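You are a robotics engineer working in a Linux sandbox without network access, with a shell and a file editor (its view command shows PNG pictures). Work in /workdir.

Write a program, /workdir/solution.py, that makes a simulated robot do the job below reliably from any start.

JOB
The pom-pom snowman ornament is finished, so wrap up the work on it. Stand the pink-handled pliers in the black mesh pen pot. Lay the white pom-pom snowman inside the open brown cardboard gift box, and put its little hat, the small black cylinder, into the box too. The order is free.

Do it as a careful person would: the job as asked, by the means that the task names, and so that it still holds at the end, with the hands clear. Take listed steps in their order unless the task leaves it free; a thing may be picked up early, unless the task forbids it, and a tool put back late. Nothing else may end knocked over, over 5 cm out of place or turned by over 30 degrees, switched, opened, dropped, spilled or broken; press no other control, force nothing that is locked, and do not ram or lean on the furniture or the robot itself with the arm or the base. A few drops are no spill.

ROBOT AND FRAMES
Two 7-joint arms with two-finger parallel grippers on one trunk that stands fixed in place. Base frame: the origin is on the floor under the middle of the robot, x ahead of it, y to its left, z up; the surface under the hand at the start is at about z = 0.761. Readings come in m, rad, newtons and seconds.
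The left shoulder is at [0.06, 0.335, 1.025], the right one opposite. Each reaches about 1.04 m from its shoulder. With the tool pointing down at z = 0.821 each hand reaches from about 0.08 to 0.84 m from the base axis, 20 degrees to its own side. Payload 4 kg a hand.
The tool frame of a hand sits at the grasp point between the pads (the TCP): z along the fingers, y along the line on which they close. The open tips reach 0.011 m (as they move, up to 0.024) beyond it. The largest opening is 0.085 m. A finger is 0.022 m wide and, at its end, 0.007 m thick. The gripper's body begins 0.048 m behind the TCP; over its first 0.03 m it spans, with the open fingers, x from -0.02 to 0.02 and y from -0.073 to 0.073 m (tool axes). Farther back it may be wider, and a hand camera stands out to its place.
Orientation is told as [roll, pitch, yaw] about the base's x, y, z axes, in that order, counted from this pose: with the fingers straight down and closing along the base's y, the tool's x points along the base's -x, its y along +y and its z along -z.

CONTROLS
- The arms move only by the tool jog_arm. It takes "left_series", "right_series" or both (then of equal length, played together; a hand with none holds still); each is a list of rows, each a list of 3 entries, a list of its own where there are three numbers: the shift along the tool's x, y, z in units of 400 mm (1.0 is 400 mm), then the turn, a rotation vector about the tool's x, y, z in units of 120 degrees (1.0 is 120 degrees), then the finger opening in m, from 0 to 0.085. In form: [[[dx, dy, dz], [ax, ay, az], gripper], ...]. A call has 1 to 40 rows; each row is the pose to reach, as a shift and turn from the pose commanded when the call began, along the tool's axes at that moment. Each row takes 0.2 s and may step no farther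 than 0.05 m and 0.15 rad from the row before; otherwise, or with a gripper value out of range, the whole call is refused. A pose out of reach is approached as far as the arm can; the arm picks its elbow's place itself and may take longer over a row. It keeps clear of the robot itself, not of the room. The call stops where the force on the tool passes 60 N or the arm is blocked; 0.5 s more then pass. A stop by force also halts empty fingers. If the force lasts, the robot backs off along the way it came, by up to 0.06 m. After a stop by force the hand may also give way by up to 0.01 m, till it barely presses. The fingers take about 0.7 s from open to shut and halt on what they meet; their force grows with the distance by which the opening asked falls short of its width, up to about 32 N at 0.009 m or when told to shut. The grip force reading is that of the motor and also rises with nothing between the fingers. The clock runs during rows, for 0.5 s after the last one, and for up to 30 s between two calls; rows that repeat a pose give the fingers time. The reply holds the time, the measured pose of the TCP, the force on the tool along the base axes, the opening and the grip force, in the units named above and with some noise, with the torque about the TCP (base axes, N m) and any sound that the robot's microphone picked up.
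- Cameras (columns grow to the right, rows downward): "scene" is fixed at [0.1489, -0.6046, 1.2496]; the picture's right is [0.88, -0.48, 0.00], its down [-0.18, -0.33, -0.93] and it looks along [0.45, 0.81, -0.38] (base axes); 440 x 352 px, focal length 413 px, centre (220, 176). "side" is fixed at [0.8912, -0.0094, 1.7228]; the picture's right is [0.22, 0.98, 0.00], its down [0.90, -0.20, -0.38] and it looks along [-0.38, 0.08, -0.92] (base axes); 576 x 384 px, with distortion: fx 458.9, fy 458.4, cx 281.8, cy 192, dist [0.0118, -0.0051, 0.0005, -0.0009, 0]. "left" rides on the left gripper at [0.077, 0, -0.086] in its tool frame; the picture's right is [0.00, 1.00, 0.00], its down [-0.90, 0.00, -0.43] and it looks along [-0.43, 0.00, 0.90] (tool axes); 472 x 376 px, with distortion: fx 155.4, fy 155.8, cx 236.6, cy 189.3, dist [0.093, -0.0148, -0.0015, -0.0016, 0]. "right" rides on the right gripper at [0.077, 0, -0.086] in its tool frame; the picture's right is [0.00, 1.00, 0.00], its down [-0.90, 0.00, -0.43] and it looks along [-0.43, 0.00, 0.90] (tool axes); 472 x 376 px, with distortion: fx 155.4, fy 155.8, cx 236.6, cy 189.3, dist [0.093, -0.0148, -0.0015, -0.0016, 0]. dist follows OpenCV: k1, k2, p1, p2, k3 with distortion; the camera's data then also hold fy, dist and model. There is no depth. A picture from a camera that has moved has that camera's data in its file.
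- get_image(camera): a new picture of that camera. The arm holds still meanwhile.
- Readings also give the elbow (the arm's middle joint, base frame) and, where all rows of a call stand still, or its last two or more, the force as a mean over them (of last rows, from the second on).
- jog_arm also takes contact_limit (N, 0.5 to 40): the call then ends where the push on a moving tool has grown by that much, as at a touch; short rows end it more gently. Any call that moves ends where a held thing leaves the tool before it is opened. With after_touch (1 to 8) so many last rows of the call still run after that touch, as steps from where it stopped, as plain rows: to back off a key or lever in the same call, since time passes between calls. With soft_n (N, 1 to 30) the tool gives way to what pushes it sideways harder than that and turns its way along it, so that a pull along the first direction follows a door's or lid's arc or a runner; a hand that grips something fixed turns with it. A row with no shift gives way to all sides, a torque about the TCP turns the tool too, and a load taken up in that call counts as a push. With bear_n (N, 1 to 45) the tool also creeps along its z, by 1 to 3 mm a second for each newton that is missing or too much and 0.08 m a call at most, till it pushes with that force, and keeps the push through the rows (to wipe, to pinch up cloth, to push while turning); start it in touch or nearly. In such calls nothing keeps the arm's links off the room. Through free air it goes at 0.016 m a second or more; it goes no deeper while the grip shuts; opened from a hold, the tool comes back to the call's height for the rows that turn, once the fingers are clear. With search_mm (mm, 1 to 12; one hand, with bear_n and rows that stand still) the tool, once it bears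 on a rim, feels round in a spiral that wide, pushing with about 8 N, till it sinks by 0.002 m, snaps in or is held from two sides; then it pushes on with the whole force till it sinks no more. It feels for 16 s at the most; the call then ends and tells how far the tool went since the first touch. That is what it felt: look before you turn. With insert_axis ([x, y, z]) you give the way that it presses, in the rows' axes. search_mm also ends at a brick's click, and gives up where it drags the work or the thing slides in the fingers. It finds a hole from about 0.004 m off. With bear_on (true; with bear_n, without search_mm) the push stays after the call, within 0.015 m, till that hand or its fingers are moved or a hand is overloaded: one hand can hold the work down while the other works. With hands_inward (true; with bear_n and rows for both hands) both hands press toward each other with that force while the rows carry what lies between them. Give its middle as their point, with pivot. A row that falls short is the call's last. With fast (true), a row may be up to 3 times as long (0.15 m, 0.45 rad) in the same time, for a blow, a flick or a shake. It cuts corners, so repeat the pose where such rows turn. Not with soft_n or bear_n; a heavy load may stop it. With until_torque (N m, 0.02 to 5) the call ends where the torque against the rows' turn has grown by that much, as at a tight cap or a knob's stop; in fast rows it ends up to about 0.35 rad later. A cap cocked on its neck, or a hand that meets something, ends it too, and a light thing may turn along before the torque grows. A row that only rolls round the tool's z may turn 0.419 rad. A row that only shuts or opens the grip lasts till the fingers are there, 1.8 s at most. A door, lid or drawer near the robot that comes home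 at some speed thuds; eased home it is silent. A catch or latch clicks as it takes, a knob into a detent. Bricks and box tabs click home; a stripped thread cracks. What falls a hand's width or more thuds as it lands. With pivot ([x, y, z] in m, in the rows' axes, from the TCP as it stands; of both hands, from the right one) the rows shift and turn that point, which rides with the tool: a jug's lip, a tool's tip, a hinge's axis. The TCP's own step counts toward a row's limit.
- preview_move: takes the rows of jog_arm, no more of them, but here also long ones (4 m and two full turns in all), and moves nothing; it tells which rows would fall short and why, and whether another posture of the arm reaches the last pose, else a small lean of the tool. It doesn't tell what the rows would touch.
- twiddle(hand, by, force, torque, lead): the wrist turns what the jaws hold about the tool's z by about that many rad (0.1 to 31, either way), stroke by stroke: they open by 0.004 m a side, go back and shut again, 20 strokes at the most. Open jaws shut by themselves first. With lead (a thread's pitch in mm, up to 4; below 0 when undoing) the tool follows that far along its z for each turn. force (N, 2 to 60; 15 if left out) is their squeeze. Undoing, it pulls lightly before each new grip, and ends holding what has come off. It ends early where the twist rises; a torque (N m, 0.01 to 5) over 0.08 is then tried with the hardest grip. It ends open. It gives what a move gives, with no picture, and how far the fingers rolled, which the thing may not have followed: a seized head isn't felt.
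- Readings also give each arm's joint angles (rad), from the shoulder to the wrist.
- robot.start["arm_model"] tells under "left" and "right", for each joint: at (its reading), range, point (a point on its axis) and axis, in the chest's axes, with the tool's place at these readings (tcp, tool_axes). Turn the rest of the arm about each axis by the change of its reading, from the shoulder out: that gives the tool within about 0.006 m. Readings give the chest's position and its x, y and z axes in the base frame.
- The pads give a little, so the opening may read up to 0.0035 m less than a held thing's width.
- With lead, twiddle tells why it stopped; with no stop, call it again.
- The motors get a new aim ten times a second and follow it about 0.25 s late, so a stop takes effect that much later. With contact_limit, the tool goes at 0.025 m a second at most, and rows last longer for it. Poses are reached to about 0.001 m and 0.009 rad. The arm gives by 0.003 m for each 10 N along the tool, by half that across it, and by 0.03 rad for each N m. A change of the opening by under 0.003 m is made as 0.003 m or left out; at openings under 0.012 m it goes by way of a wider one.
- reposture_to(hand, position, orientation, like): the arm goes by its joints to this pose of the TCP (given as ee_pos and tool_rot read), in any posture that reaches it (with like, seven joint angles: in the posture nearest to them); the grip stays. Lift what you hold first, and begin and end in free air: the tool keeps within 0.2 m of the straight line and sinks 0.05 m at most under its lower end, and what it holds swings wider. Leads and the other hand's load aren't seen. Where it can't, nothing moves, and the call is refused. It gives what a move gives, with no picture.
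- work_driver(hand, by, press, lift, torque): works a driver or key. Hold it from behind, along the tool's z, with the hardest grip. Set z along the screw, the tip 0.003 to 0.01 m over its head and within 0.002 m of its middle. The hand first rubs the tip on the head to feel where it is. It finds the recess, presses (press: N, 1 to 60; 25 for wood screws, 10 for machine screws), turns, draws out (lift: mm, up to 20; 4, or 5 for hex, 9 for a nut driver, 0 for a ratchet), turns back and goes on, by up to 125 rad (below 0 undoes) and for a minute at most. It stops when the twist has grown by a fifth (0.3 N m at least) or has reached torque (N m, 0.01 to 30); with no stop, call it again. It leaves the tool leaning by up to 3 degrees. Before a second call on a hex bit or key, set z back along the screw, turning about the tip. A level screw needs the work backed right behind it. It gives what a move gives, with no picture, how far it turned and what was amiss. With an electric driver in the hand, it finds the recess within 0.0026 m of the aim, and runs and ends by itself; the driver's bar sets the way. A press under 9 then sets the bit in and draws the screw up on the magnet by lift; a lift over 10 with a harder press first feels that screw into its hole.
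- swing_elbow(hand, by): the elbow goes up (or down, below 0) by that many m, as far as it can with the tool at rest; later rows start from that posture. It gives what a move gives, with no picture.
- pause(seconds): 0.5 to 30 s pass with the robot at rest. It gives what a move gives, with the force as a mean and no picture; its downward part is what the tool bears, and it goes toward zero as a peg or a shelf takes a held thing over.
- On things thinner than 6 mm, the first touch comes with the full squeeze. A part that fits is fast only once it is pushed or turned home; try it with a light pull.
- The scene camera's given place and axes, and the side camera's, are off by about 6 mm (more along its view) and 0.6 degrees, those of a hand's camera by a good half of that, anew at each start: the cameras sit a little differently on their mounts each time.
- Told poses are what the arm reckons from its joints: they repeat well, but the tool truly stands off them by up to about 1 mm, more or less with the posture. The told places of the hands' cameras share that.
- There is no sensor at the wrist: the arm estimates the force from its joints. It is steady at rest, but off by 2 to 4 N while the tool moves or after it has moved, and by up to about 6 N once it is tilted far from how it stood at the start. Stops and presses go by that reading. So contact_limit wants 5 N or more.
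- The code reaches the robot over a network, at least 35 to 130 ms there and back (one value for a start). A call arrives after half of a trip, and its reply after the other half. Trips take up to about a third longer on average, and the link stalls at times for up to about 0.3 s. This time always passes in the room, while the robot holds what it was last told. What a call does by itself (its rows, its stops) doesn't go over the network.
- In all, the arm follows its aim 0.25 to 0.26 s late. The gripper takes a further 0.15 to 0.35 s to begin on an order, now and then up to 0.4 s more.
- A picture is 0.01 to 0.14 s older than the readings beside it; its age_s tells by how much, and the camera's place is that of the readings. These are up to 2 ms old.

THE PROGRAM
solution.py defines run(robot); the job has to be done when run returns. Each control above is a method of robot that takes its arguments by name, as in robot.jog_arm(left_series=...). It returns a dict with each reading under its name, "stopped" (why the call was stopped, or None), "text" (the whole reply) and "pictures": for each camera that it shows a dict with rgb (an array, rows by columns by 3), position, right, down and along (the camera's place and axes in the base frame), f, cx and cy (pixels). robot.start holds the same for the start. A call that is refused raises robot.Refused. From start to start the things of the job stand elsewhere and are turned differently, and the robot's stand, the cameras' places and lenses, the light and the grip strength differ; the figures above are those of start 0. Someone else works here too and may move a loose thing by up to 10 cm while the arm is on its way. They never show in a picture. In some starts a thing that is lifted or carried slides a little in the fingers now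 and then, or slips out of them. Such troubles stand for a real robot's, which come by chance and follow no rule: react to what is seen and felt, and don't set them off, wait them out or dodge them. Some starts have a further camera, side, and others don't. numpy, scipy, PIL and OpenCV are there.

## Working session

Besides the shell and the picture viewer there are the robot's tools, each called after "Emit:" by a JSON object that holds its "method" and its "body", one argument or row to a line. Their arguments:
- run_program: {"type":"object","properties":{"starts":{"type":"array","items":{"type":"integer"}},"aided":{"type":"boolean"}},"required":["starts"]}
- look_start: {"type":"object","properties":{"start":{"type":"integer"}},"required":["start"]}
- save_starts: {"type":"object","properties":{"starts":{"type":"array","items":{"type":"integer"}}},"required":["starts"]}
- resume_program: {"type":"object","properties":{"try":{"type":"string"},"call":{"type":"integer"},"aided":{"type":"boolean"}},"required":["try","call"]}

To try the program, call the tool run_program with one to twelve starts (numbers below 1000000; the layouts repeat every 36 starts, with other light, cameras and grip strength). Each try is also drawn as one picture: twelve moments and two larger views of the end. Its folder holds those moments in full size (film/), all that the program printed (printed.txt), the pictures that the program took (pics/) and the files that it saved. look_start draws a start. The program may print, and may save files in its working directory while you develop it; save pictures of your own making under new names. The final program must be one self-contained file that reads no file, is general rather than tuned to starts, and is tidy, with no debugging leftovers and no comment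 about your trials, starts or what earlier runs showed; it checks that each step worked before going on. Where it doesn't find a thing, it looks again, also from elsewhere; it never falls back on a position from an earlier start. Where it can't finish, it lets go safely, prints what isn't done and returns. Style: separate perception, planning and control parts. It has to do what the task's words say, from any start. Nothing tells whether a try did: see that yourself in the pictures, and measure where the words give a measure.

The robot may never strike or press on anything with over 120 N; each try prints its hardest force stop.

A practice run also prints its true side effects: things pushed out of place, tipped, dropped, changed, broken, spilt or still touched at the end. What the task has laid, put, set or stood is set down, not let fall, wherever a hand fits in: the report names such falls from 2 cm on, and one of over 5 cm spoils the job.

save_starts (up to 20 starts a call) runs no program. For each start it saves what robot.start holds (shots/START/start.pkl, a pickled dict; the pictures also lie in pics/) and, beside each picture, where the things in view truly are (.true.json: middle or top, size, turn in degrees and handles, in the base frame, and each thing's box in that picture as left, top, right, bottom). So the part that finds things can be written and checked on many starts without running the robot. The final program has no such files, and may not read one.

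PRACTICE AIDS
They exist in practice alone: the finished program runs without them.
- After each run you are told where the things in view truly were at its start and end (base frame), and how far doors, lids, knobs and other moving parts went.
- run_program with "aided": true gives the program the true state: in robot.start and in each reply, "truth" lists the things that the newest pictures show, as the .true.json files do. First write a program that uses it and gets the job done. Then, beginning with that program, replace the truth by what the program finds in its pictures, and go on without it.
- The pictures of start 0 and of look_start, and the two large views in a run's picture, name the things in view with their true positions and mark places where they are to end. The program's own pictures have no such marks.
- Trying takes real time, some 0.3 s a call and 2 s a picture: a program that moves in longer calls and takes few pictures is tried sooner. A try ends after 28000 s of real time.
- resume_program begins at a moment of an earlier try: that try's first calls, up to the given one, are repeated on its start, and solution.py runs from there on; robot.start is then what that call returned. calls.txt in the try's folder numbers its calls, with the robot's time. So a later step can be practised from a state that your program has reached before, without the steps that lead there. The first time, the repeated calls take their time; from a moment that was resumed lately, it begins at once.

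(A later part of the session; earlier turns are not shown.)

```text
truly, at the start (base frame, m): cutting pliers middle [0.605, 0.14, 0.766], turned 122.0 degrees; pen pot middle [0.882, 0.05, 0.81], turned 12.0 degrees; pom-pom snowman middle [0.571, -0.115, 0.784]; gift box top [0.693, -0.071, 0.765], turned -45.0 degrees; toy hat crown middle [0.469, -0.039, 0.772], turned -38.0 degrees; gift box middle [0.693, -0.071, 0.796], turned -45.0 degrees; glue gun middle [0.529, -0.187, 0.81], turned 3.0 degrees; glue gun trigger middle [0.514, -0.188, 0.791], turned to -0.0 degrees (shut 0.0, open 16.0); pliers handle middle [0.623, 0.152, 0.766], turned to -0.0 degrees (shut 0.0, open 38.0)
truly, at the end (base frame, m): cutting pliers middle [0.894, 0.034, 0.841], turned 139.0 degrees; pen pot middle [0.882, 0.05, 0.81], turned 12.0 degrees; pom-pom snowman middle [0.692, -0.075, 0.789]; gift box top [0.693, -0.071, 0.765], turned -45.0 degrees; toy hat crown middle [0.717, -0.066, 0.776], turned 3.0 degrees; gift box middle [0.693, -0.071, 0.796], turned -45.0 degrees; pliers handle middle [0.904, 0.053, 0.841], turned to -0.0 degrees (shut 0.0, open 38.0); pipe cleaner middle [0.726, 0.053, 0.763]; pipe cleaner middle [0.766, 0.16, 0.763]; ribbon spool middle [0.717, 0.202, 0.767], turned -69.0 degrees; checked ribbon middle [0.71, 0.205, 0.766], its own corners [[0.722, 0.23, 0.763], [0.651, 0.191, 0.761], [0.651, 0.191, 0.77], [0.722, 0.23, 0.772]], 36% lying open; grey second winding arch middle [0.814, 0.229, 0.769], turned to 0.0 degrees (shut 0.0, open 120.0); pom-pom maker middle [0.826, 0.234, 0.771], turned -60.0 degrees; grey first winding arch middle [0.839, 0.239, 0.769], turned to -0.0 degrees (shut 0.0, open 120.0); pom-pom maker middle [0.876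, 0.251, 0.771], turned -115.0 degrees; brown first winding arch middle [0.889, 0.242, 0.769], turned to 0.0 degrees (shut 0.0, open 120.0)
truly, parts that move: glue gun trigger turns from 0 (shut) to 16 (open) degrees: -0 at the start, -0 to -0 on the way, -0 at the end; pliers handle turns from 0 (shut) to 38 (open) degrees: -0 at the start, -0 to -0 on the way, -0 at the end; grey second winding arch turns from 0 (shut) to 120 (open) degrees: 0 at the start, 0 to 0 on the way, 0 at the end; grey first winding arch turns from 0 (shut) to 120 (open) degrees: -0 at the start, -0 to -0 on the way, -0 at the end; brown second winding arch turns from 0 (shut) to 120 (open) degrees: -0 at the start, -0 to -0 on the way, -0 at the end; wire stand turns from 0 (shut) to 100 (open) degrees: -0 at the start, -0 to -0 on the way, -0 at the end; heat switch slides from 0 (shut) to 5 (open) mm: -0 at the start, -0 to -0 on the way, -0 at the end; brown first winding arch turns from 0 (shut) to 120 (open) degrees: 0 at the start, 0 to 0 on the way, 0 at the end
Done: the hat into the box.
Done: the snowman into the box.
Done: the pliers into the pot.
t 159 looks 38 cpu 41

start 16: the program ran to its end; ended at 170 s after 118 calls; force stops 0; side effects: none; picture: runs/015_start16/film.png
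truly, at the start (base frame, m): cutting pliers middle [0.699, -0.002, 0.766], turned -90.0 degrees; pen pot middle [0.924, -0.027, 0.81], turned 35.0 degrees; pom-pom snowman middle [0.571, -0.115, 0.784]; gift box top [0.709, -0.263, 0.765], turned 119.0 degrees; toy hat crown middle [0.361, -0.074, 0.772], turned -119.0 degrees; gift box middle [0.709, -0.263, 0.796], turned 119.0 degrees; glue gun middle [0.529, -0.187, 0.81], turned 3.0 degrees; drip tile middle [0.607, -0.195, 0.763], turned -87.0 degrees; pliers handle middle [0.677, -0.004, 0.766], turned to -0.0 degrees (shut 0.0, open 38.0); pipe cleaner middle [0.726, 0.053, 0.763]; checked ribbon middle [0.71, 0.205, 0.766], its own corners [[0.722, 0.23, 0.763], [0.651, 0.191, 0.761], [0.651, 0.191, 0.77], [0.722, 0.23, 0.772]], 36% lying open; ribbon spool middle [0.717, 0.202, 0.767], turned -69.0 degrees
truly, at the end (base frame, m): cutting pliers middle [0.937, -0.043, 0.842], turned 159.0 degrees; pen pot middle [0.924, -0.027, 0.81], turned 35.0 degrees; pom-pom snowman middle [0.705, -0.266, 0.789]; gift box top [0.709, -0.263, 0.765], turned 119.0 degrees; toy hat crown middle [0.737, -0.266, 0.776], turned -38.0 degrees; gift box middle [0.709, -0.263, 0.796], turned 119.0 degrees; pliers handle middle [0.945, -0.022, 0.841], turned to 0.0 degrees (shut 0.0, open 38.0); pipe cleaner middle [0.726, 0.053, 0.763]; yarn ball middle [0.843, -0.177, 0.806], turned -115.0 degrees; pipe cleaner middle [0.766, 0.16, 0.763]; grey second winding arch middle [0.814, 0.229, 0.769], turned to 0.0 degrees (shut 0.0, open 120.0); ribbon spool middle [0.717, 0.202, 0.767], turned -69.0 degrees; pom-pom maker middle [0.826, 0.234, 0.771], turned -60.0 degrees; checked ribbon middle [0.71, 0.205, 0.766], its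 own corners [[0.722, 0.23, 0.763], [0.651, 0.191, 0.761], [0.651, 0.191, 0.77], [0.722, 0.23, 0.772]], 36% lying open; grey first winding arch middle [0.839, 0.239, 0.769], turned to -0.0 degrees (shut 0.0, open 120.0); brown first winding arch middle [0.889, 0.242, 0.769], turned to 0.0 degrees (shut 0.0, open 120.0)
truly, parts that move: pliers handle turns from 0 (shut) to 38 (open) degrees: -0 at the start, -0 to -0 on the way, 0 at the end; heat switch slides from 0 (shut) to 5 (open) mm: -0 at the start, -0 to -0 on the way, -0 at the end; glue gun trigger turns from 0 (shut) to 16 (open) degrees: -0 at the start, -0 to -0 on the way, -0 at the end; wire stand turns from 0 (shut) to 100 (open) degrees: -0 at the start, -0 to -0 on the way, -0 at the end; grey second winding arch turns from 0 (shut) to 120 (open) degrees: 0 at the start, 0 to 0 on the way, 0 at the end; grey first winding arch turns from 0 (shut) to 120 (open) degrees: -0 at the start, -0 to -0 on the way, -0 at the end; brown first winding arch turns from 0 (shut) to 120 (open) degrees: 0 at the start, 0 to 0 on the way, 0 at the end
Setback with the hat: the hat is no longer where it was.
Done: the hat into the box.
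Done: the snowman into the box.
Done: the pliers into the pot.
t 170 looks 41 cpu 41

start 17: the program ran to its end; ended at 163 s after 132 calls; force stops 0; side effects: none; picture: runs/015_start17/film.png
truly, at the start (base frame, m): cutting pliers middle [0.653, 0.149, 0.766], turned 98.0 degrees; pen pot middle [0.954, -0.009, 0.81], turned -22.0 degrees; pom-pom snowman middle [0.606, -0.08, 0.784]; gift box top [0.728, -0.035, 0.765], turned -45.0 degrees; toy hat crown middle [0.484, -0.088, 0.772], turned 132.0 degrees; gift box middle [0.728, -0.035, 0.796], turned -45.0 degrees; glue gun middle [0.564, -0.152, 0.81], turned 3.0 degrees; wire stand middle [0.6, -0.15, 0.767], turned to -0.0 degrees (shut 0.0, open 100.0); drip tile middle [0.643, -0.159, 0.763], turned -87.0 degrees; pliers handle middle [0.674, 0.154, 0.766], turned to -0.0 degrees (shut 0.0, open 38.0)
truly, at the end (base frame, m): cutting pliers middle [0.968, -0.025, 0.843], turned 162.0 degrees; pen pot middle [0.954, -0.009, 0.81], turned -22.0 degrees; pom-pom snowman middle [0.729, -0.037, 0.79]; gift box top [0.728, -0.035, 0.765], turned -45.0 degrees; toy hat crown middle [0.758, -0.027, 0.776], turned 146.0 degrees; gift box middle [0.728, -0.035, 0.796], turned -45.0 degrees; pliers handle middle [0.975, -0.004, 0.841], turned to 0.0 degrees (shut 0.0, open 38.0); yarn end middle [0.857, -0.081, 0.776]; pipe cleaner middle [0.761, 0.088, 0.763]; yarn ball middle [0.878, -0.141, 0.806], turned -115.0 degrees; pipe cleaner middle [0.802, 0.195, 0.763]; ribbon spool middle [0.753, 0.238, 0.767], turned -69.0 degrees; grey second winding arch middle [0.849, 0.265, 0.769], turned to 0.0 degrees (shut 0.0, open 120.0); pom-pom maker middle [0.862, 0.27, 0.771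], turned -60.0 degrees; checked ribbon middle [0.745, 0.241, 0.766], its own corners [[0.757, 0.265, 0.763], [0.686, 0.226, 0.761], [0.686, 0.226, 0.77], [0.757, 0.265, 0.772]], 36% lying open; grey first winding arch middle [0.874, 0.274, 0.769], turned to -0.0 degrees (shut 0.0, open 120.0)
truly, parts that move: wire stand turns from 0 (shut) to 100 (open) degrees: -0 at the start, -0 to -0 on the way, -0 at the end; pliers handle turns from 0 (shut) to 38 (open) degrees: -0 at the start, -0 to -0 on the way, 0 at the end; grey second winding arch turns from 0 (shut) to 120 (open) degrees: 0 at the start, 0 to 0 on the way, 0 at the end; grey first winding arch turns from 0 (shut) to 120 (open) degrees: -0 at the start, -0 to -0 on the way, -0 at the end; brown second winding arch turns from 0 (shut) to 120 (open) degrees: -0 at the start, -0 to -0 on the way, -0 at the end; heat switch slides from 0 (shut) to 5 (open) mm: -0 at the start, -0 to -0 on the way, -0 at the end; glue gun trigger turns from 0 (shut) to 16 (open) degrees: -0 at the start, -0 to -0 on the way, -0 at the end; brown first winding arch turns from 0 (shut) to 120 (open) degrees: 0 at the start, 0 to 0 on the way, 0 at the end
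Setback with the hat: the hat does not show between the fingers.
Setback with the hat: the right hand did not get through (stopped in row 1 (right hand): the held thing left the tool; the commanded pose is now the measured one).
Done: the hat into the box.
Done: the snowman into the box.
Done: the pliers into the pot.
t 162 looks 45 cpu 44

start 19: the program ran to its end; ended at 151 s after 113 calls; force stops 0; side effects: none; picture: runs/015_start19/film.png
truly, at the start (base frame, m): cutting pliers middle [0.663, 0.279, 0.766], turned -127.0 degrees; pen pot middle [0.935, 0.121, 0.81], turned -140.0 degrees; pom-pom snowman middle [0.606, -0.08, 0.784]; gift box top [0.707, -0.056, 0.765], turned 127.0 degrees; toy hat crown middle [0.439, 0.049, 0.772], turned 3.0 degrees; gift box middle [0.707, -0.056, 0.796], turned 127.0 degrees; glue gun middle [0.564, -0.152, 0.81], turned 3.0 degrees; glue gun trigger middle [0.55, -0.152, 0.791], turned to -0.0 degrees (shut 0.0, open 16.0); pliers handle middle [0.645, 0.291, 0.766], turned to 0.0 degrees (shut 0.0, open 38.0)
truly, at the end (base frame, m): cutting pliers middle [0.951, 0.108, 0.842], turned 161.0 degrees; pen pot middle [0.935, 0.121, 0.81], turned -140.0 degrees; pom-pom snowman middle [0.703, -0.057, 0.789]; gift box top [0.707, -0.056, 0.765], turned 127.0 degrees; toy hat crown middle [0.731, -0.051, 0.776], turned -49.0 degrees; gift box middle [0.707, -0.056, 0.796], turned 127.0 degrees; pliers handle middle [0.956, 0.129, 0.841], turned to 0.0 degrees (shut 0.0, open 38.0); pipe cleaner middle [0.802, 0.195, 0.763]; pipe cleaner middle [0.761, 0.088, 0.763]; grey second winding arch middle [0.849, 0.265, 0.769], turned to 0.0 degrees (shut 0.0, open 120.0); ribbon spool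 middle [0.753, 0.238, 0.767], turned -69.0 degrees; pom-pom maker middle [0.862, 0.27, 0.771], turned -60.0 degrees; checked ribbon middle [0.745, 0.241, 0.766], its own corners [[0.757, 0.265, 0.763], [0.686, 0.226, 0.761], [0.686, 0.226, 0.77], [0.757, 0.265, 0.772]], 36% lying open; grey first winding arch middle [0.874, 0.274, 0.769], turned to -0.0 degrees (shut 0.0, open 120.0); pom-pom maker middle [0.911, 0.287, 0.771], turned -115.0 degrees; brown first winding arch middle [0.925, 0.278, 0.769], turned to 0.0 degrees (shut 0.0, open 120.0)
truly, parts that move: glue gun trigger turns from 0 (shut) to 16 (open) degrees: -0 at the start, -0 to -0 on the way, -0 at the end; pliers handle turns from 0 (shut) to 38 (open) degrees: 0 at the start, 0 to 0 on the way, 0 at the end; grey second winding arch turns from 0 (shut) to 120 (open) degrees: 0 at the start, 0 to 0 on the way, 0 at the end; grey first winding arch turns from 0 (shut) to 120 (open) degrees: -0 at the start, -0 to -0 on the way, -0 at the end; wire stand turns from 0 (shut) to 100 (open) degrees: -0 at the start, -0 to -0 on the way, -0 at the end; heat switch slides from 0 (shut) to 5 (open) mm: -0 at the start, -0 to -0 on the way, -0 at the end; brown second winding arch turns from 0 (shut) to 120 (open) degrees: -0 at the start, -0 to -0 on the way, -0 at the end; brown first winding arch turns from 0 (shut) to 120 (open) degrees: 0 at the start, 0 to 0 on the way, 0 at the end
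Done: the hat into the box.
Done: the snowman into the box.
Done: the pliers into the pot.
t 151 looks 38 cpu 39

start 20: the program ran to its end; ended at 159 s after 113 calls; force stops 0; side effects: none; picture: runs/015_start20/film.png
truly, at the start (base frame, m): cutting pliers middle [0.555, 0.102, 0.766], turned -35.0 degrees; pen pot middle [0.89, -0.02, 0.81], turned -122.0 degrees; pom-pom snowman middle [0.536, -0.151, 0.784]; gift box top [0.658, -0.106, 0.765], turned -45.0 degrees; toy hat crown middle [0.591, -0.032, 0.774], turned -7.0 degrees; gift box middle [0.658, -0.106, 0.796], turned -45.0 degrees; glue gun middle [0.494, -0.222, 0.81], turned 3.0 degrees; glue gun trigger middle [0.479, -0.223, 0.791], turned to -0.0 degrees (shut 0.0, open 16.0); drip tile middle [0.572, -0.23, 0.763], turned -87.0 degrees; pliers handle middle [0.544, 0.083, 0.766], turned to -0.0 degrees (shut 0.0, open 38.0); checked ribbon middle [0.674, 0.17, 0.766], its own corners [[0.687, 0.194, 0.763], [0.615, 0.156, 0.761], [0.616, 0.155, 0.77], [0.687, 0.194, 0.772]], 36% lying open; ribbon spool middle [0.682, 0.167, 0.767], turned -69.0 degrees; yarn ball middle [0.808, -0.212, 0.806], turned -115.0 degrees
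truly, at the end (base frame, m): cutting pliers middle [0.91, -0.025, 0.842], turned -172.0 degrees; pen pot middle [0.89, -0.02, 0.81], turned -122.0 degrees; pom-pom snowman middle [0.658, -0.11, 0.798]; gift box top [0.658, -0.106, 0.765], turned -45.0 degrees; toy hat crown middle [0.662, -0.141, 0.776], turned -91.0 degrees; gift box middle [0.658, -0.106, 0.796], turned -45.0 degrees; pliers handle middle [0.905, -0.004, 0.841], turned to 0.0 degrees (shut 0.0, open 38.0); yarn end middle [0.786, -0.152, 0.776]; yarn ball middle [0.808, -0.212, 0.806], turned -115.0 degrees; pipe cleaner middle [0.691, 0.017, 0.763]; pipe cleaner middle [0.731, 0.125, 0.763]; grey second winding arch middle [0.778, 0.194, 0.769], turned to 0.0 degrees (shut 0.0, open 120.0); ribbon spool middle [0.682, 0.167, 0.767], turned -69.0 degrees; pom-pom maker middle [0.791, 0.199, 0.771], turned -60.0 degrees; checked ribbon middle [0.674, 0.17, 0.766], its own corners [[0.687, 0.194, 0.763], [0.615, 0.156, 0.761], [0.616, 0.155, 0.77], [0.687, 0.194, 0.772]], 36% lying open; grey first winding arch middle [0.803, 0.204, 0.769], turned to -0.0 degrees (shut 0.0, open 120.0)
truly, parts that move: glue gun trigger turns from 0 (shut) to 16 (open) degrees: -0 at the start, -0 to -0 on the way, -0 at the end; pliers handle turns from 0 (shut) to 38 (open) degrees: -0 at the start, -0 to -0 on the way, 0 at the end; grey second winding arch turns from 0 (shut) to 120 (open) degrees: 0 at the start, 0 to 0 on the way, 0 at the end; grey first winding arch turns from 0 (shut) to 120 (open) degrees: -0 at the start, -0 to -0 on the way, -0 at the end; brown second winding arch turns from 0 (shut) to 120 (open) degrees: -0 at the start, -0 to -0 on the way, -0 at the end; wire stand turns from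 0 (shut) to 100 (open) degrees: -0 at the start, -0 to -0 on the way, -0 at the end; heat switch slides from 0 (shut) to 5 (open) mm: -0 at the start, -0 to -0 on the way, -0 at the end; brown first winding arch turns from 0 (shut) to 120 (open) degrees: 0 at the start, 0 to 0 on the way, 0 at the end
Done: the hat into the box.
Done: the snowman into the box.
Done: the pliers into the pot.
t 159 looks 38 cpu 39

start 21: the program ran to its end; ended at 212 s after 166 calls; force stops 0; side effects: none; picture: runs/015_start21/film.png
truly, at the start (base frame, m): cutting pliers middle [0.448, 0.572, 0.766], turned -12.0 degrees; pen pot middle [0.708, 0.763, 0.81], turned -12.0 degrees; pom-pom snowman middle [0.535, 0.372, 0.784]; gift box top [0.734, 0.336, 0.765], turned -59.0 degrees; toy hat crown middle [0.45, 0.352, 0.772], turned -150.0 degrees; gift box middle [0.734, 0.336, 0.796], turned -59.0 degrees; glue gun middle [0.556, 0.292, 0.81], turned 48.0 degrees; pliers handle middle [0.444, 0.551, 0.766], turned to -0.0 degrees (shut 0.0, open 38.0)
truly, at the end (base frame, m): cutting pliers middle [0.73, 0.765, 0.843], turned -144.0 degrees; pen pot middle [0.708, 0.763, 0.81], turned -11.0 degrees; pom-pom snowman middle [0.733, 0.339, 0.789]; gift box top [0.734, 0.336, 0.765], turned -59.0 degrees; toy hat crown middle [0.762, 0.333, 0.776], turned -150.0 degrees; gift box middle [0.734, 0.336, 0.796], turned -59.0 degrees; pliers handle middle [0.718, 0.783, 0.841], turned to 0.0 degrees (shut 0.0, open 38.0); pipe cleaner middle [0.479, 0.705, 0.763]; pipe cleaner middle [0.526, 0.6, 0.763]; pom-pom maker middle [0.469, 0.8, 0.771], turned -15.0 degrees; grey second winding arch middle [0.463, 0.787, 0.769], turned to 0.0 degrees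 (shut 0.0, open 120.0); grey first winding arch middle [0.474, 0.812, 0.769], turned to -0.0 degrees (shut 0.0, open 120.0); brown first winding arch middle [0.508, 0.85, 0.769], turned to 0.0 degrees (shut 0.0, open 120.0); yarn end middle [0.713, 0.548, 0.776]; pom-pom maker middle [0.492, 0.847, 0.771], turned -70.0 degrees; brown second winding arch middle [0.476, 0.843, 0.769], turned to -0.0 degrees (shut 0.0, open 120.0)
truly, parts that move: pliers handle turns from 0 (shut) to 38 (open) degrees: -0 at the start, -0 to -0 on the way, 0 at the end; grey second winding arch turns from 0 (shut) to 120 (open) degrees: 0 at the start, 0 to 0 on the way, 0 at the end; heat switch slides from 0 (shut) to 5 (open) mm: -0 at the start, -0 to -0 on the way, -0 at the end; wire stand turns from 0 (shut) to 100 (open) degrees: -0 at the start, -0 to -0 on the way, -0 at the end; glue gun trigger turns from 0 (shut) to 16 (open) degrees: -0 at the start, -0 to -0 on the way, -0 at the end; grey first winding arch turns from 0 (shut) to 120 (open) degrees: -0 at the start, -0 to -0 on the way, -0 at the end; brown second winding arch turns from 0 (shut) to 120 (open) degrees: -0 at the start, -0 to -0 on the way, -0 at the end; brown first winding arch turns from 0 (shut) to 120 (open) degrees: 0 at the start, 0 to 0 on the way, 0 at the end
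Done: the hat into the box.
Done: the snowman into the box.
Done: the pliers into the pot.
t 212 looks 50 cpu 43

start 22: the program ran to its end; ended at 163 s after 118 calls; force stops 0; side effects: none; picture: runs/015_start22/film.png
truly, at the start (base frame, m): cutting pliers middle [0.817, 0.104, 0.768], turned -8.0 degrees; pen pot middle [0.94, 0.023, 0.81], turned 92.0 degrees; pom-pom snowman middle [0.571, -0.115, 0.784]; gift box top [0.702, -0.292, 0.765], turned -167.0 degrees; toy hat crown middle [0.417, -0.081, 0.772], turned -113.0 degrees; gift box middle [0.702, -0.292, 0.796], turned -167.0 degrees; glue gun middle [0.529, -0.187, 0.81], turned 3.0 degrees; drip tile middle [0.607, -0.195, 0.763], turned -87.0 degrees
truly, at the end (base frame, m): cutting pliers middle [0.926, 0.02, 0.835], turned -44.0 degrees; pen pot middle [0.939, 0.024, 0.81], turned 93.0 degrees; pom-pom snowman middle [0.707, -0.287, 0.792]; gift box top [0.702, -0.292, 0.765], turned -167.0 degrees; toy hat crown middle [0.697, -0.321, 0.776], turned -13.0 degrees; gift box middle [0.702, -0.292, 0.796], turned -167.0 degrees; pliers handle middle [0.94, 0.036, 0.833], turned to -0.0 degrees (shut 0.0, open 38.0); pipe cleaner middle [0.726, 0.053, 0.763]; pipe cleaner middle [0.766, 0.16, 0.763]; grey second winding arch middle [0.814, 0.229, 0.769], turned to 0.0 degrees (shut 0.0, open 120.0); pom-pom maker middle [0.826, 0.234, 0.771], turned -60.0 degrees; yarn end middle [0.821, -0.117, 0.776]; grey first winding arch middle [0.839, 0.239, 0.769], turned to -0.0 degrees (shut 0.0, open 120.0); brown first winding arch middle [0.889, 0.242, 0.769], turned to 0.0 degrees (shut 0.0, open 120.0); pom-pom maker middle [0.876, 0.251, 0.771], turned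 -115.0 degrees; ribbon spool middle [0.717, 0.202, 0.767], turned -69.0 degrees
truly, parts that move: heat switch slides from 0 (shut) to 5 (open) mm: -0 at the start, -0 to -0 on the way, -0 at the end; glue gun trigger turns from 0 (shut) to 16 (open) degrees: -0 at the start, -0 to -0 on the way, -0 at the end; wire stand turns from 0 (shut) to 100 (open) degrees: -0 at the start, -0 to -0 on the way, -0 at the end; pliers handle turns from 0 (shut) to 38 (open) degrees: 0.2 at the start, -0 to 0.9 on the way, -0 at the end; grey second winding arch turns from 0 (shut) to 120 (open) degrees: 0 at the start, 0 to 0 on the way, 0 at the end; grey first winding arch turns from 0 (shut) to 120 (open) degrees: -0 at the start, -0 to -0 on the way, -0 at the end; brown second winding arch turns from 0 (shut) to 120 (open) degrees: -0 at the start, -0 to -0 on the way, -0 at the end; brown first winding arch turns from 0 (shut) to 120 (open) degrees: 0 at the start, 0 to 0 on the way, 0 at the end
Setback with the hat: the hat is no longer where it was.
Done: the hat into the box.
Done: the snowman into the box.
Done: the pliers into the pot.
t 163 looks 41 cpu 41

start 23: the program ran to its end; ended at 166 s after 113 calls; force stops 0; side effects: none; picture: runs/015_start23/film.png
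truly, at the start (base frame, m): cutting pliers middle [0.279, 0.403, 0.766], turned 94.0 degrees; pen pot middle [0.609, 0.599, 0.81], turned 82.0 degrees; pom-pom snowman middle [0.485, 0.222, 0.784]; gift box top [0.517, 0.333, 0.765], turned 175.0 degrees; toy hat crown middle [0.405, 0.307, 0.772], turned 45.0 degrees; gift box middle [0.518, 0.333, 0.796], turned 175.0 degrees; glue gun middle [0.506, 0.142, 0.81], turned 48.0 degrees; glue gun trigger middle [0.497, 0.131, 0.791], turned to -0.0 degrees (shut 0.0, open 16.0); pipe cleaner middle [0.476, 0.45, 0.763]; pipe cleaner middle [0.429, 0.555, 0.763]; ribbon spool middle [0.364, 0.55, 0.767], turned -24.0 degrees; checked ribbon middle [0.357, 0.547, 0.766], its own corners [[0.348, 0.573, 0.763], [0.325, 0.495, 0.761], [0.326, 0.495, 0.77], [0.348, 0.573, 0.772]], 36% lying open; pliers handle middle [0.3, 0.406, 0.766], turned to -0.0 degrees (shut 0.0, open 38.0); grey second winding arch middle [0.413, 0.637, 0.769], turned to 0.0 degrees (shut 0.0, open 120.0); pom-pom maker middle [0.419, 0.65, 0.771], turned -15.0 degrees; grey first winding arch middle [0.424, 0.662, 0.769], turned to -0.0 degrees (shut 0.0, open 120.0)
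truly, at the end (base frame, m): cutting pliers middle [0.629, 0.602, 0.842], turned -133.0 degrees; pen pot middle [0.609, 0.599, 0.81], turned 82.0 degrees; pom-pom snowman middle [0.506, 0.33, 0.792]; toy hat crown middle [0.533, 0.357, 0.776], turned -52.0 degrees; gift box middle [0.519, 0.331, 0.796], turned 176.0 degrees; pliers handle middle [0.615, 0.618, 0.839], turned to -0.0 degrees (shut 0.0, open 38.0); pipe cleaner middle [0.429, 0.555, 0.763]; pipe cleaner middle [0.476, 0.45, 0.763]; grey second winding arch middle [0.413, 0.637, 0.769], turned to 0.0 degrees (shut 0.0, open 120.0); pom-pom maker middle [0.419, 0.65, 0.771], turned -15.0 degrees; grey first winding arch middle [0.424, 0.662, 0.769], turned to -0.0 degrees (shut 0.0, open 120.0); brown first winding arch middle [0.458, 0.7, 0.769], turned to 0.0 degrees (shut 0.0, open 120.0); pom-pom maker middle [0.442, 0.697, 0.771], turned -70.0 degrees; ribbon spool middle [0.364, 0.55, 0.767], turned -24.0 degrees; brown second winding arch middle [0.426, 0.693, 0.769], turned to -0.0 degrees (shut 0.0, open 120.0); checked ribbon middle [0.357, 0.547, 0.766], its own corners [[0.348, 0.573, 0.763], [0.325, 0.495, 0.761], [0.326, 0.495, 0.77], [0.348, 0.573, 0.772]], 36% lying open
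truly, parts that move: glue gun trigger turns from 0 (shut) to 16 (open) degrees: -0 at the start, -0 to -0 on the way, -0 at the end; pliers handle turns from 0 (shut) to 38 (open) degrees: -0 at the start, -0 to -0 on the way, -0 at the end; grey second winding arch turns from 0 (shut) to 120 (open) degrees: 0 at the start, 0 to 0 on the way, 0 at the end; grey first winding arch turns from 0 (shut) to 120 (open) degrees: -0 at the start, -0 to -0 on the way, -0 at the end; brown second winding arch turns from 0 (shut) to 120 (open) degrees: -0 at the start, -0 to -0 on the way, -0 at the end; brown first winding arch turns from 0 (shut) to 120 (open) degrees: 0 at the start, 0 to 0 on the way, 0 at the end; wire stand turns from 0 (shut) to 100 (open) degrees: -0 at the start, -0 to -0 on the way, -0 at the end; heat switch slides from 0 (shut) to 5 (open) mm: -0 at the start, -0 to -0 on the way, -0 at the end
Done: the hat into the box.
Done: the snowman into the box.
Done: the pliers into the pot.
t 166 looks 38 cpu 42

start 25: the program ran to its end; ended at 150 s after 114 calls; force stops 0; side effects: none; picture: runs/015_start25/film.png
truly, at the start (base frame, m): cutting pliers middle [0.558, -0.048, 0.766], turned 50.0 degrees; pen pot middle [0.994, 0.01, 0.81], turned -95.0 degrees; pom-pom snowman middle [0.642, -0.186, 0.784]; gift box top [0.691, -0.072, 0.768], turned 143.0 degrees; toy hat crown middle [0.624, 0.072, 0.772], turned 106.0 degrees; gift box middle [0.69, -0.071, 0.799], turned 143.0 degrees; glue gun middle [0.6, -0.258, 0.81], turned 3.0 degrees; glue gun trigger middle [0.585, -0.258, 0.791], turned to -0.0 degrees (shut 0.0, open 16.0); pliers handle middle [0.576, -0.061, 0.766], turned to -0.0 degrees (shut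 0.0, open 38.0); drip tile middle [0.678, -0.265, 0.763], turned -87.0 degrees
truly, at the end (base frame, m): cutting pliers middle [0.984, 0.009, 0.834], turned -35.0 degrees; pen pot middle [0.994, 0.01, 0.81], turned -95.0 degrees; pom-pom snowman middle [0.697, -0.074, 0.793]; toy hat crown middle [0.688, -0.035, 0.778], turned 64.0 degrees; gift box middle [0.69, -0.071, 0.799], turned 143.0 degrees; pliers handle middle [0.998, 0.025, 0.834], turned to -0.0 degrees (shut 0.0, open 38.0); pipe cleaner middle [0.837, 0.089, 0.763]; grey second winding arch middle [0.884, 0.159, 0.769], turned to 0.0 degrees (shut 0.0, open 120.0); pom-pom maker middle [0.897, 0.164, 0.771], turned -60.0 degrees; grey first winding arch middle [0.909, 0.168, 0.769], turned to -0.0 degrees (shut 0.0, open 120.0); pipe cleaner middle [0.797, -0.018, 0.763]; ribbon spool middle [0.788, 0.132, 0.767], turned -69.0 degrees; brown first winding arch middle [0.96, 0.171, 0.769], turned to 0.0 degrees (shut 0.0, open 120.0); pom-pom maker middle [0.946, 0.181, 0.771], turned -115.0 degrees; brown second winding arch middle [0.933, 0.19, 0.769], turned to -0.0 degrees (shut 0.0, open 120.0); checked ribbon middle [0.78, 0.135, 0.766], its own corners [[0.793, 0.159, 0.763], [0.721, 0.12, 0.761], [0.722, 0.12, 0.77], [0.793, 0.159, 0.772]], 36% lying open
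truly, parts that move: glue gun trigger turns from 0 (shut) to 16 (open) degrees: -0 at the start, -0 to -0 on the way, -0 at the end; pliers handle turns from 0 (shut) to 38 (open) degrees: -0 at the start, -0 to -0 on the way, -0 at the end; grey second winding arch turns from 0 (shut) to 120 (open) degrees: 0 at the start, 0 to 0 on the way, 0 at the end; heat switch slides from 0 (shut) to 5 (open) mm: -0 at the start, -0 to -0 on the way, -0 at the end; wire stand turns from 0 (shut) to 100 (open) degrees: -0 at the start, -0 to -0 on the way, -0 at the end; grey first winding arch turns from 0 (shut) to 120 (open) degrees: -0 at the start, -0 to -0 on the way, -0 at the end; brown first winding arch turns from 0 (shut) to 120 (open) degrees: 0 at the start, 0 to 0 on the way, 0 at the end; brown second winding arch turns from 0 (shut) to 120 (open) degrees: -0 at the start, -0 to -0 on the way, -0 at the end
Done: the hat into the box.
Done: the snowman into the box.
Done: the pliers into the pot.
t 150 looks 38 cpu 40
```

```bash
cd /workdir && ls && ls runs | tail -5 && ls runs/015* && python dev/brief.py 015 | head -80
```

```text
__pycache__
build.sh
dev
pics
runs
shots
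solution.py
src
start0
view
015_start21
015_start22
015_start23
015_start25
015_start9
runs/015_start11:
calls.log
calls.txt
film
film.png
log.pkl
pics
printed.txt
solution.py

runs/015_start12:
calls.log
calls.txt
film
film.png
log.pkl
pics
printed.txt
solution.py

runs/015_start15:
calls.log
calls.txt
film
film.png
log.pkl
pics
printed.txt
solution.py

runs/015_start16:
calls.log
calls.txt
film
film.png
log.pkl
pics
printed.txt
solution.py

runs/015_start17:
calls.log
calls.txt
film
film.png
log.pkl
pics
printed.txt
solution.py

runs/015_start19:
calls.log
calls.txt
film
film.png
log.pkl
pics
printed.txt
solution.py

runs/015_start20:
calls.log
calls.txt
film
film.png
log.pkl
pics
printed.txt
solution.py

runs/015_start21:
calls.log
calls.txt
film
film.png
log.pkl
pics
printed.txt
solution.py

runs/015_start22:
calls.log
calls.txt
film
film.png
log.pkl
pics
printed.txt
solution.py

runs/015_start23:
calls.log
calls.txt
film
film.png
log.pkl
pics
printed.txt
solution.py

runs/015_start25:
calls.log
calls.txt
film
film.png
log.pkl
pics
printed.txt
solution.py

runs/015_start9:
calls.log
calls.txt
film
film.png
log.pkl
pics
printed.txt
solution.py
== 015_start9 hat 0.27-0.83 s0 sno 0.16-0.16 s0 pli 0.56-0.78 s0 | 
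    search snowman 12 views ([815,199,787],'tilt',0,'agree 0.54','') true [536,-151,784]
    look 19 UNCONFIRMED snowman sight 0.67 agree -0.00 shift 107
    look 19 search snowman 1 views NOT FOUND true [536,-151,784]
    look 20 search snowman 4 views NOT FOUND true [536,-151,784]
    search snowman 7 views ([517,-137,787],'tilt',0,'agree 0.42','') true [536,-151,784]
    search snowman 3 views ([521,-168,933],'tilt',0,'agree 0.20','') true [519,-147,886]
    look 28 UNCONFIRMED snowman sight 0.89 agree -0.00 shift 73
    look 28 search snowman 1 views NOT FOUND true [397,-503,1308]
    look 29 search snowman 4 views NOT FOUND true [397,-502,1308]
    look 30 search snowman 7 views NOT FOUND true [397,-502,1307]
    look 31 search snowman 10 views NOT FOUND true [397,-502,1307]
    look 32 search snowman 13 views NOT FOUND true [397,-502,1307]
    look 33 search snowman 16 views NOT FOUND true [397,-502,1307]
    look 34 search snowman 19 views NOT FOUND true [397,-502,1307]
    ... 87
== 015_start11 hat 0.49-0.85 s0 sno 0.46-0.55 s12 pli 0.72-0.77 s0 | 
== 015_start12 hat 0.51-0.89 s9 sno 0.31-0.49 s0 pli 0.42-0.70 s9 | 
== 015_start15 hat 0.65-0.89 s0 sno 0.23-0.52 s0 pli 0.70-0.74 s0 | 
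== 015_start16 hat 0.17-0.89 s0 sno 0.52-0.62 s0 pli 0.67-0.73 s0 | 
    look 6 UNCONFIRMED hat sight 1.00 agree 0.00 shift 37
    look 6 search hat 1 views NOT FOUND true [331,-151,772]
== 015_start17 hat -0.01-0.75 s0 sno 0.34-0.49 s0 pli 0.72-0.78 s0 | 
    52 pick/rise r 6  [477,-88,913] [0,16,-180] F [1,0,2] w 0.0172 1.9  heard: thud
    look 9 ['right'] load hat seen False merit -0.01 slid 0 d[0,0,0] [0,0,0]
    look 10 ['right','scene','side'] load hat seen False merit 0.00 slid 0 d[0,0,0] [0,0,0]
    54 recover/lay_down r 1  [477,-88,913] [0,16,-180] F [1,0,2] w 0.012 0.0 stopped in row 1 (right hand): the held thing left the tool; the commanded pose is now the measured one 
== 015_start19 hat 0.72-0.89 s0 sno 0.43-0.56 s0 pli 0.70-0.71 s0 | 
== 015_start20 hat 0.75-0.86 s0 sno 0.40-0.49 s14 pli 0.77-0.78 s0 | 
    look 25 ['right'] load snowman seen True merit 0.42 slid 14 d[-7,0,-8] [0,10,0]
== 015_start21 hat 0.33-0.88 s0 sno 0.39-0.53 s10 pli 0.74-0.77 s0 | 
    look 2 search pot 8 views NOT FOUND true [708,763,810]
    look 2 search pot 8 views NOT FOUND true [708,763,810]
    look 13 search pot 23 views NOT FOUND true [708,763,810]
    look 24 search pot 38 views NOT FOUND true [708,763,810]
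    look 25 search pot 41 views NOT FOUND true [708,763,810]
    look 26 search pot 44 views NOT FOUND true [708,763,810]
    look 27 search pot 47 views NOT FOUND true [708,763,810]
    look 28 search pot 50 views NOT FOUND true [708,763,810]
    look 29 search pot 53 views NOT FOUND true [708,763,810]
    look 30 search pot 56 views NOT FOUND true [708,763,810]
    look 31 search pot 59 views NOT FOUND true [708,763,810]
    look 32 search pot 62 views NOT FOUND true [708,763,810]
    look 33 search pot 65 views NOT FOUND true [708,763,810]
    look 34 search pot 68 views NOT FOUND true [708,763,810]
    ... 17
== 015_start22 hat 0.53-0.70 s0 sno 0.48-0.58 s9 pli 0.24-0.37 s0 | 
    search snowman 8 views ([575,-117,806],'tilt',0,'agree 0.62','') true [571,-115,784]
    look 6 UNCONFIRMED hat sight 1.00 agree 0.00 shift 39
    look 13 UNCONFIRMED snowman sight 0.73 agree 0.62 shift 12
== 015_start23 hat 0.55-0.84 s0 sno 0.17-0.59 s0 pli 0.49-0.58 s0 | 
== 015_start25 hat 0.75-0.89 s0 sno 0.37-0.51 s15 pli 0.50-0.59 s0 | 
    look 25 ['right'] load snowman seen True merit 0.37 slid 15 d[-14,0,-5] [0,-6,0]
```

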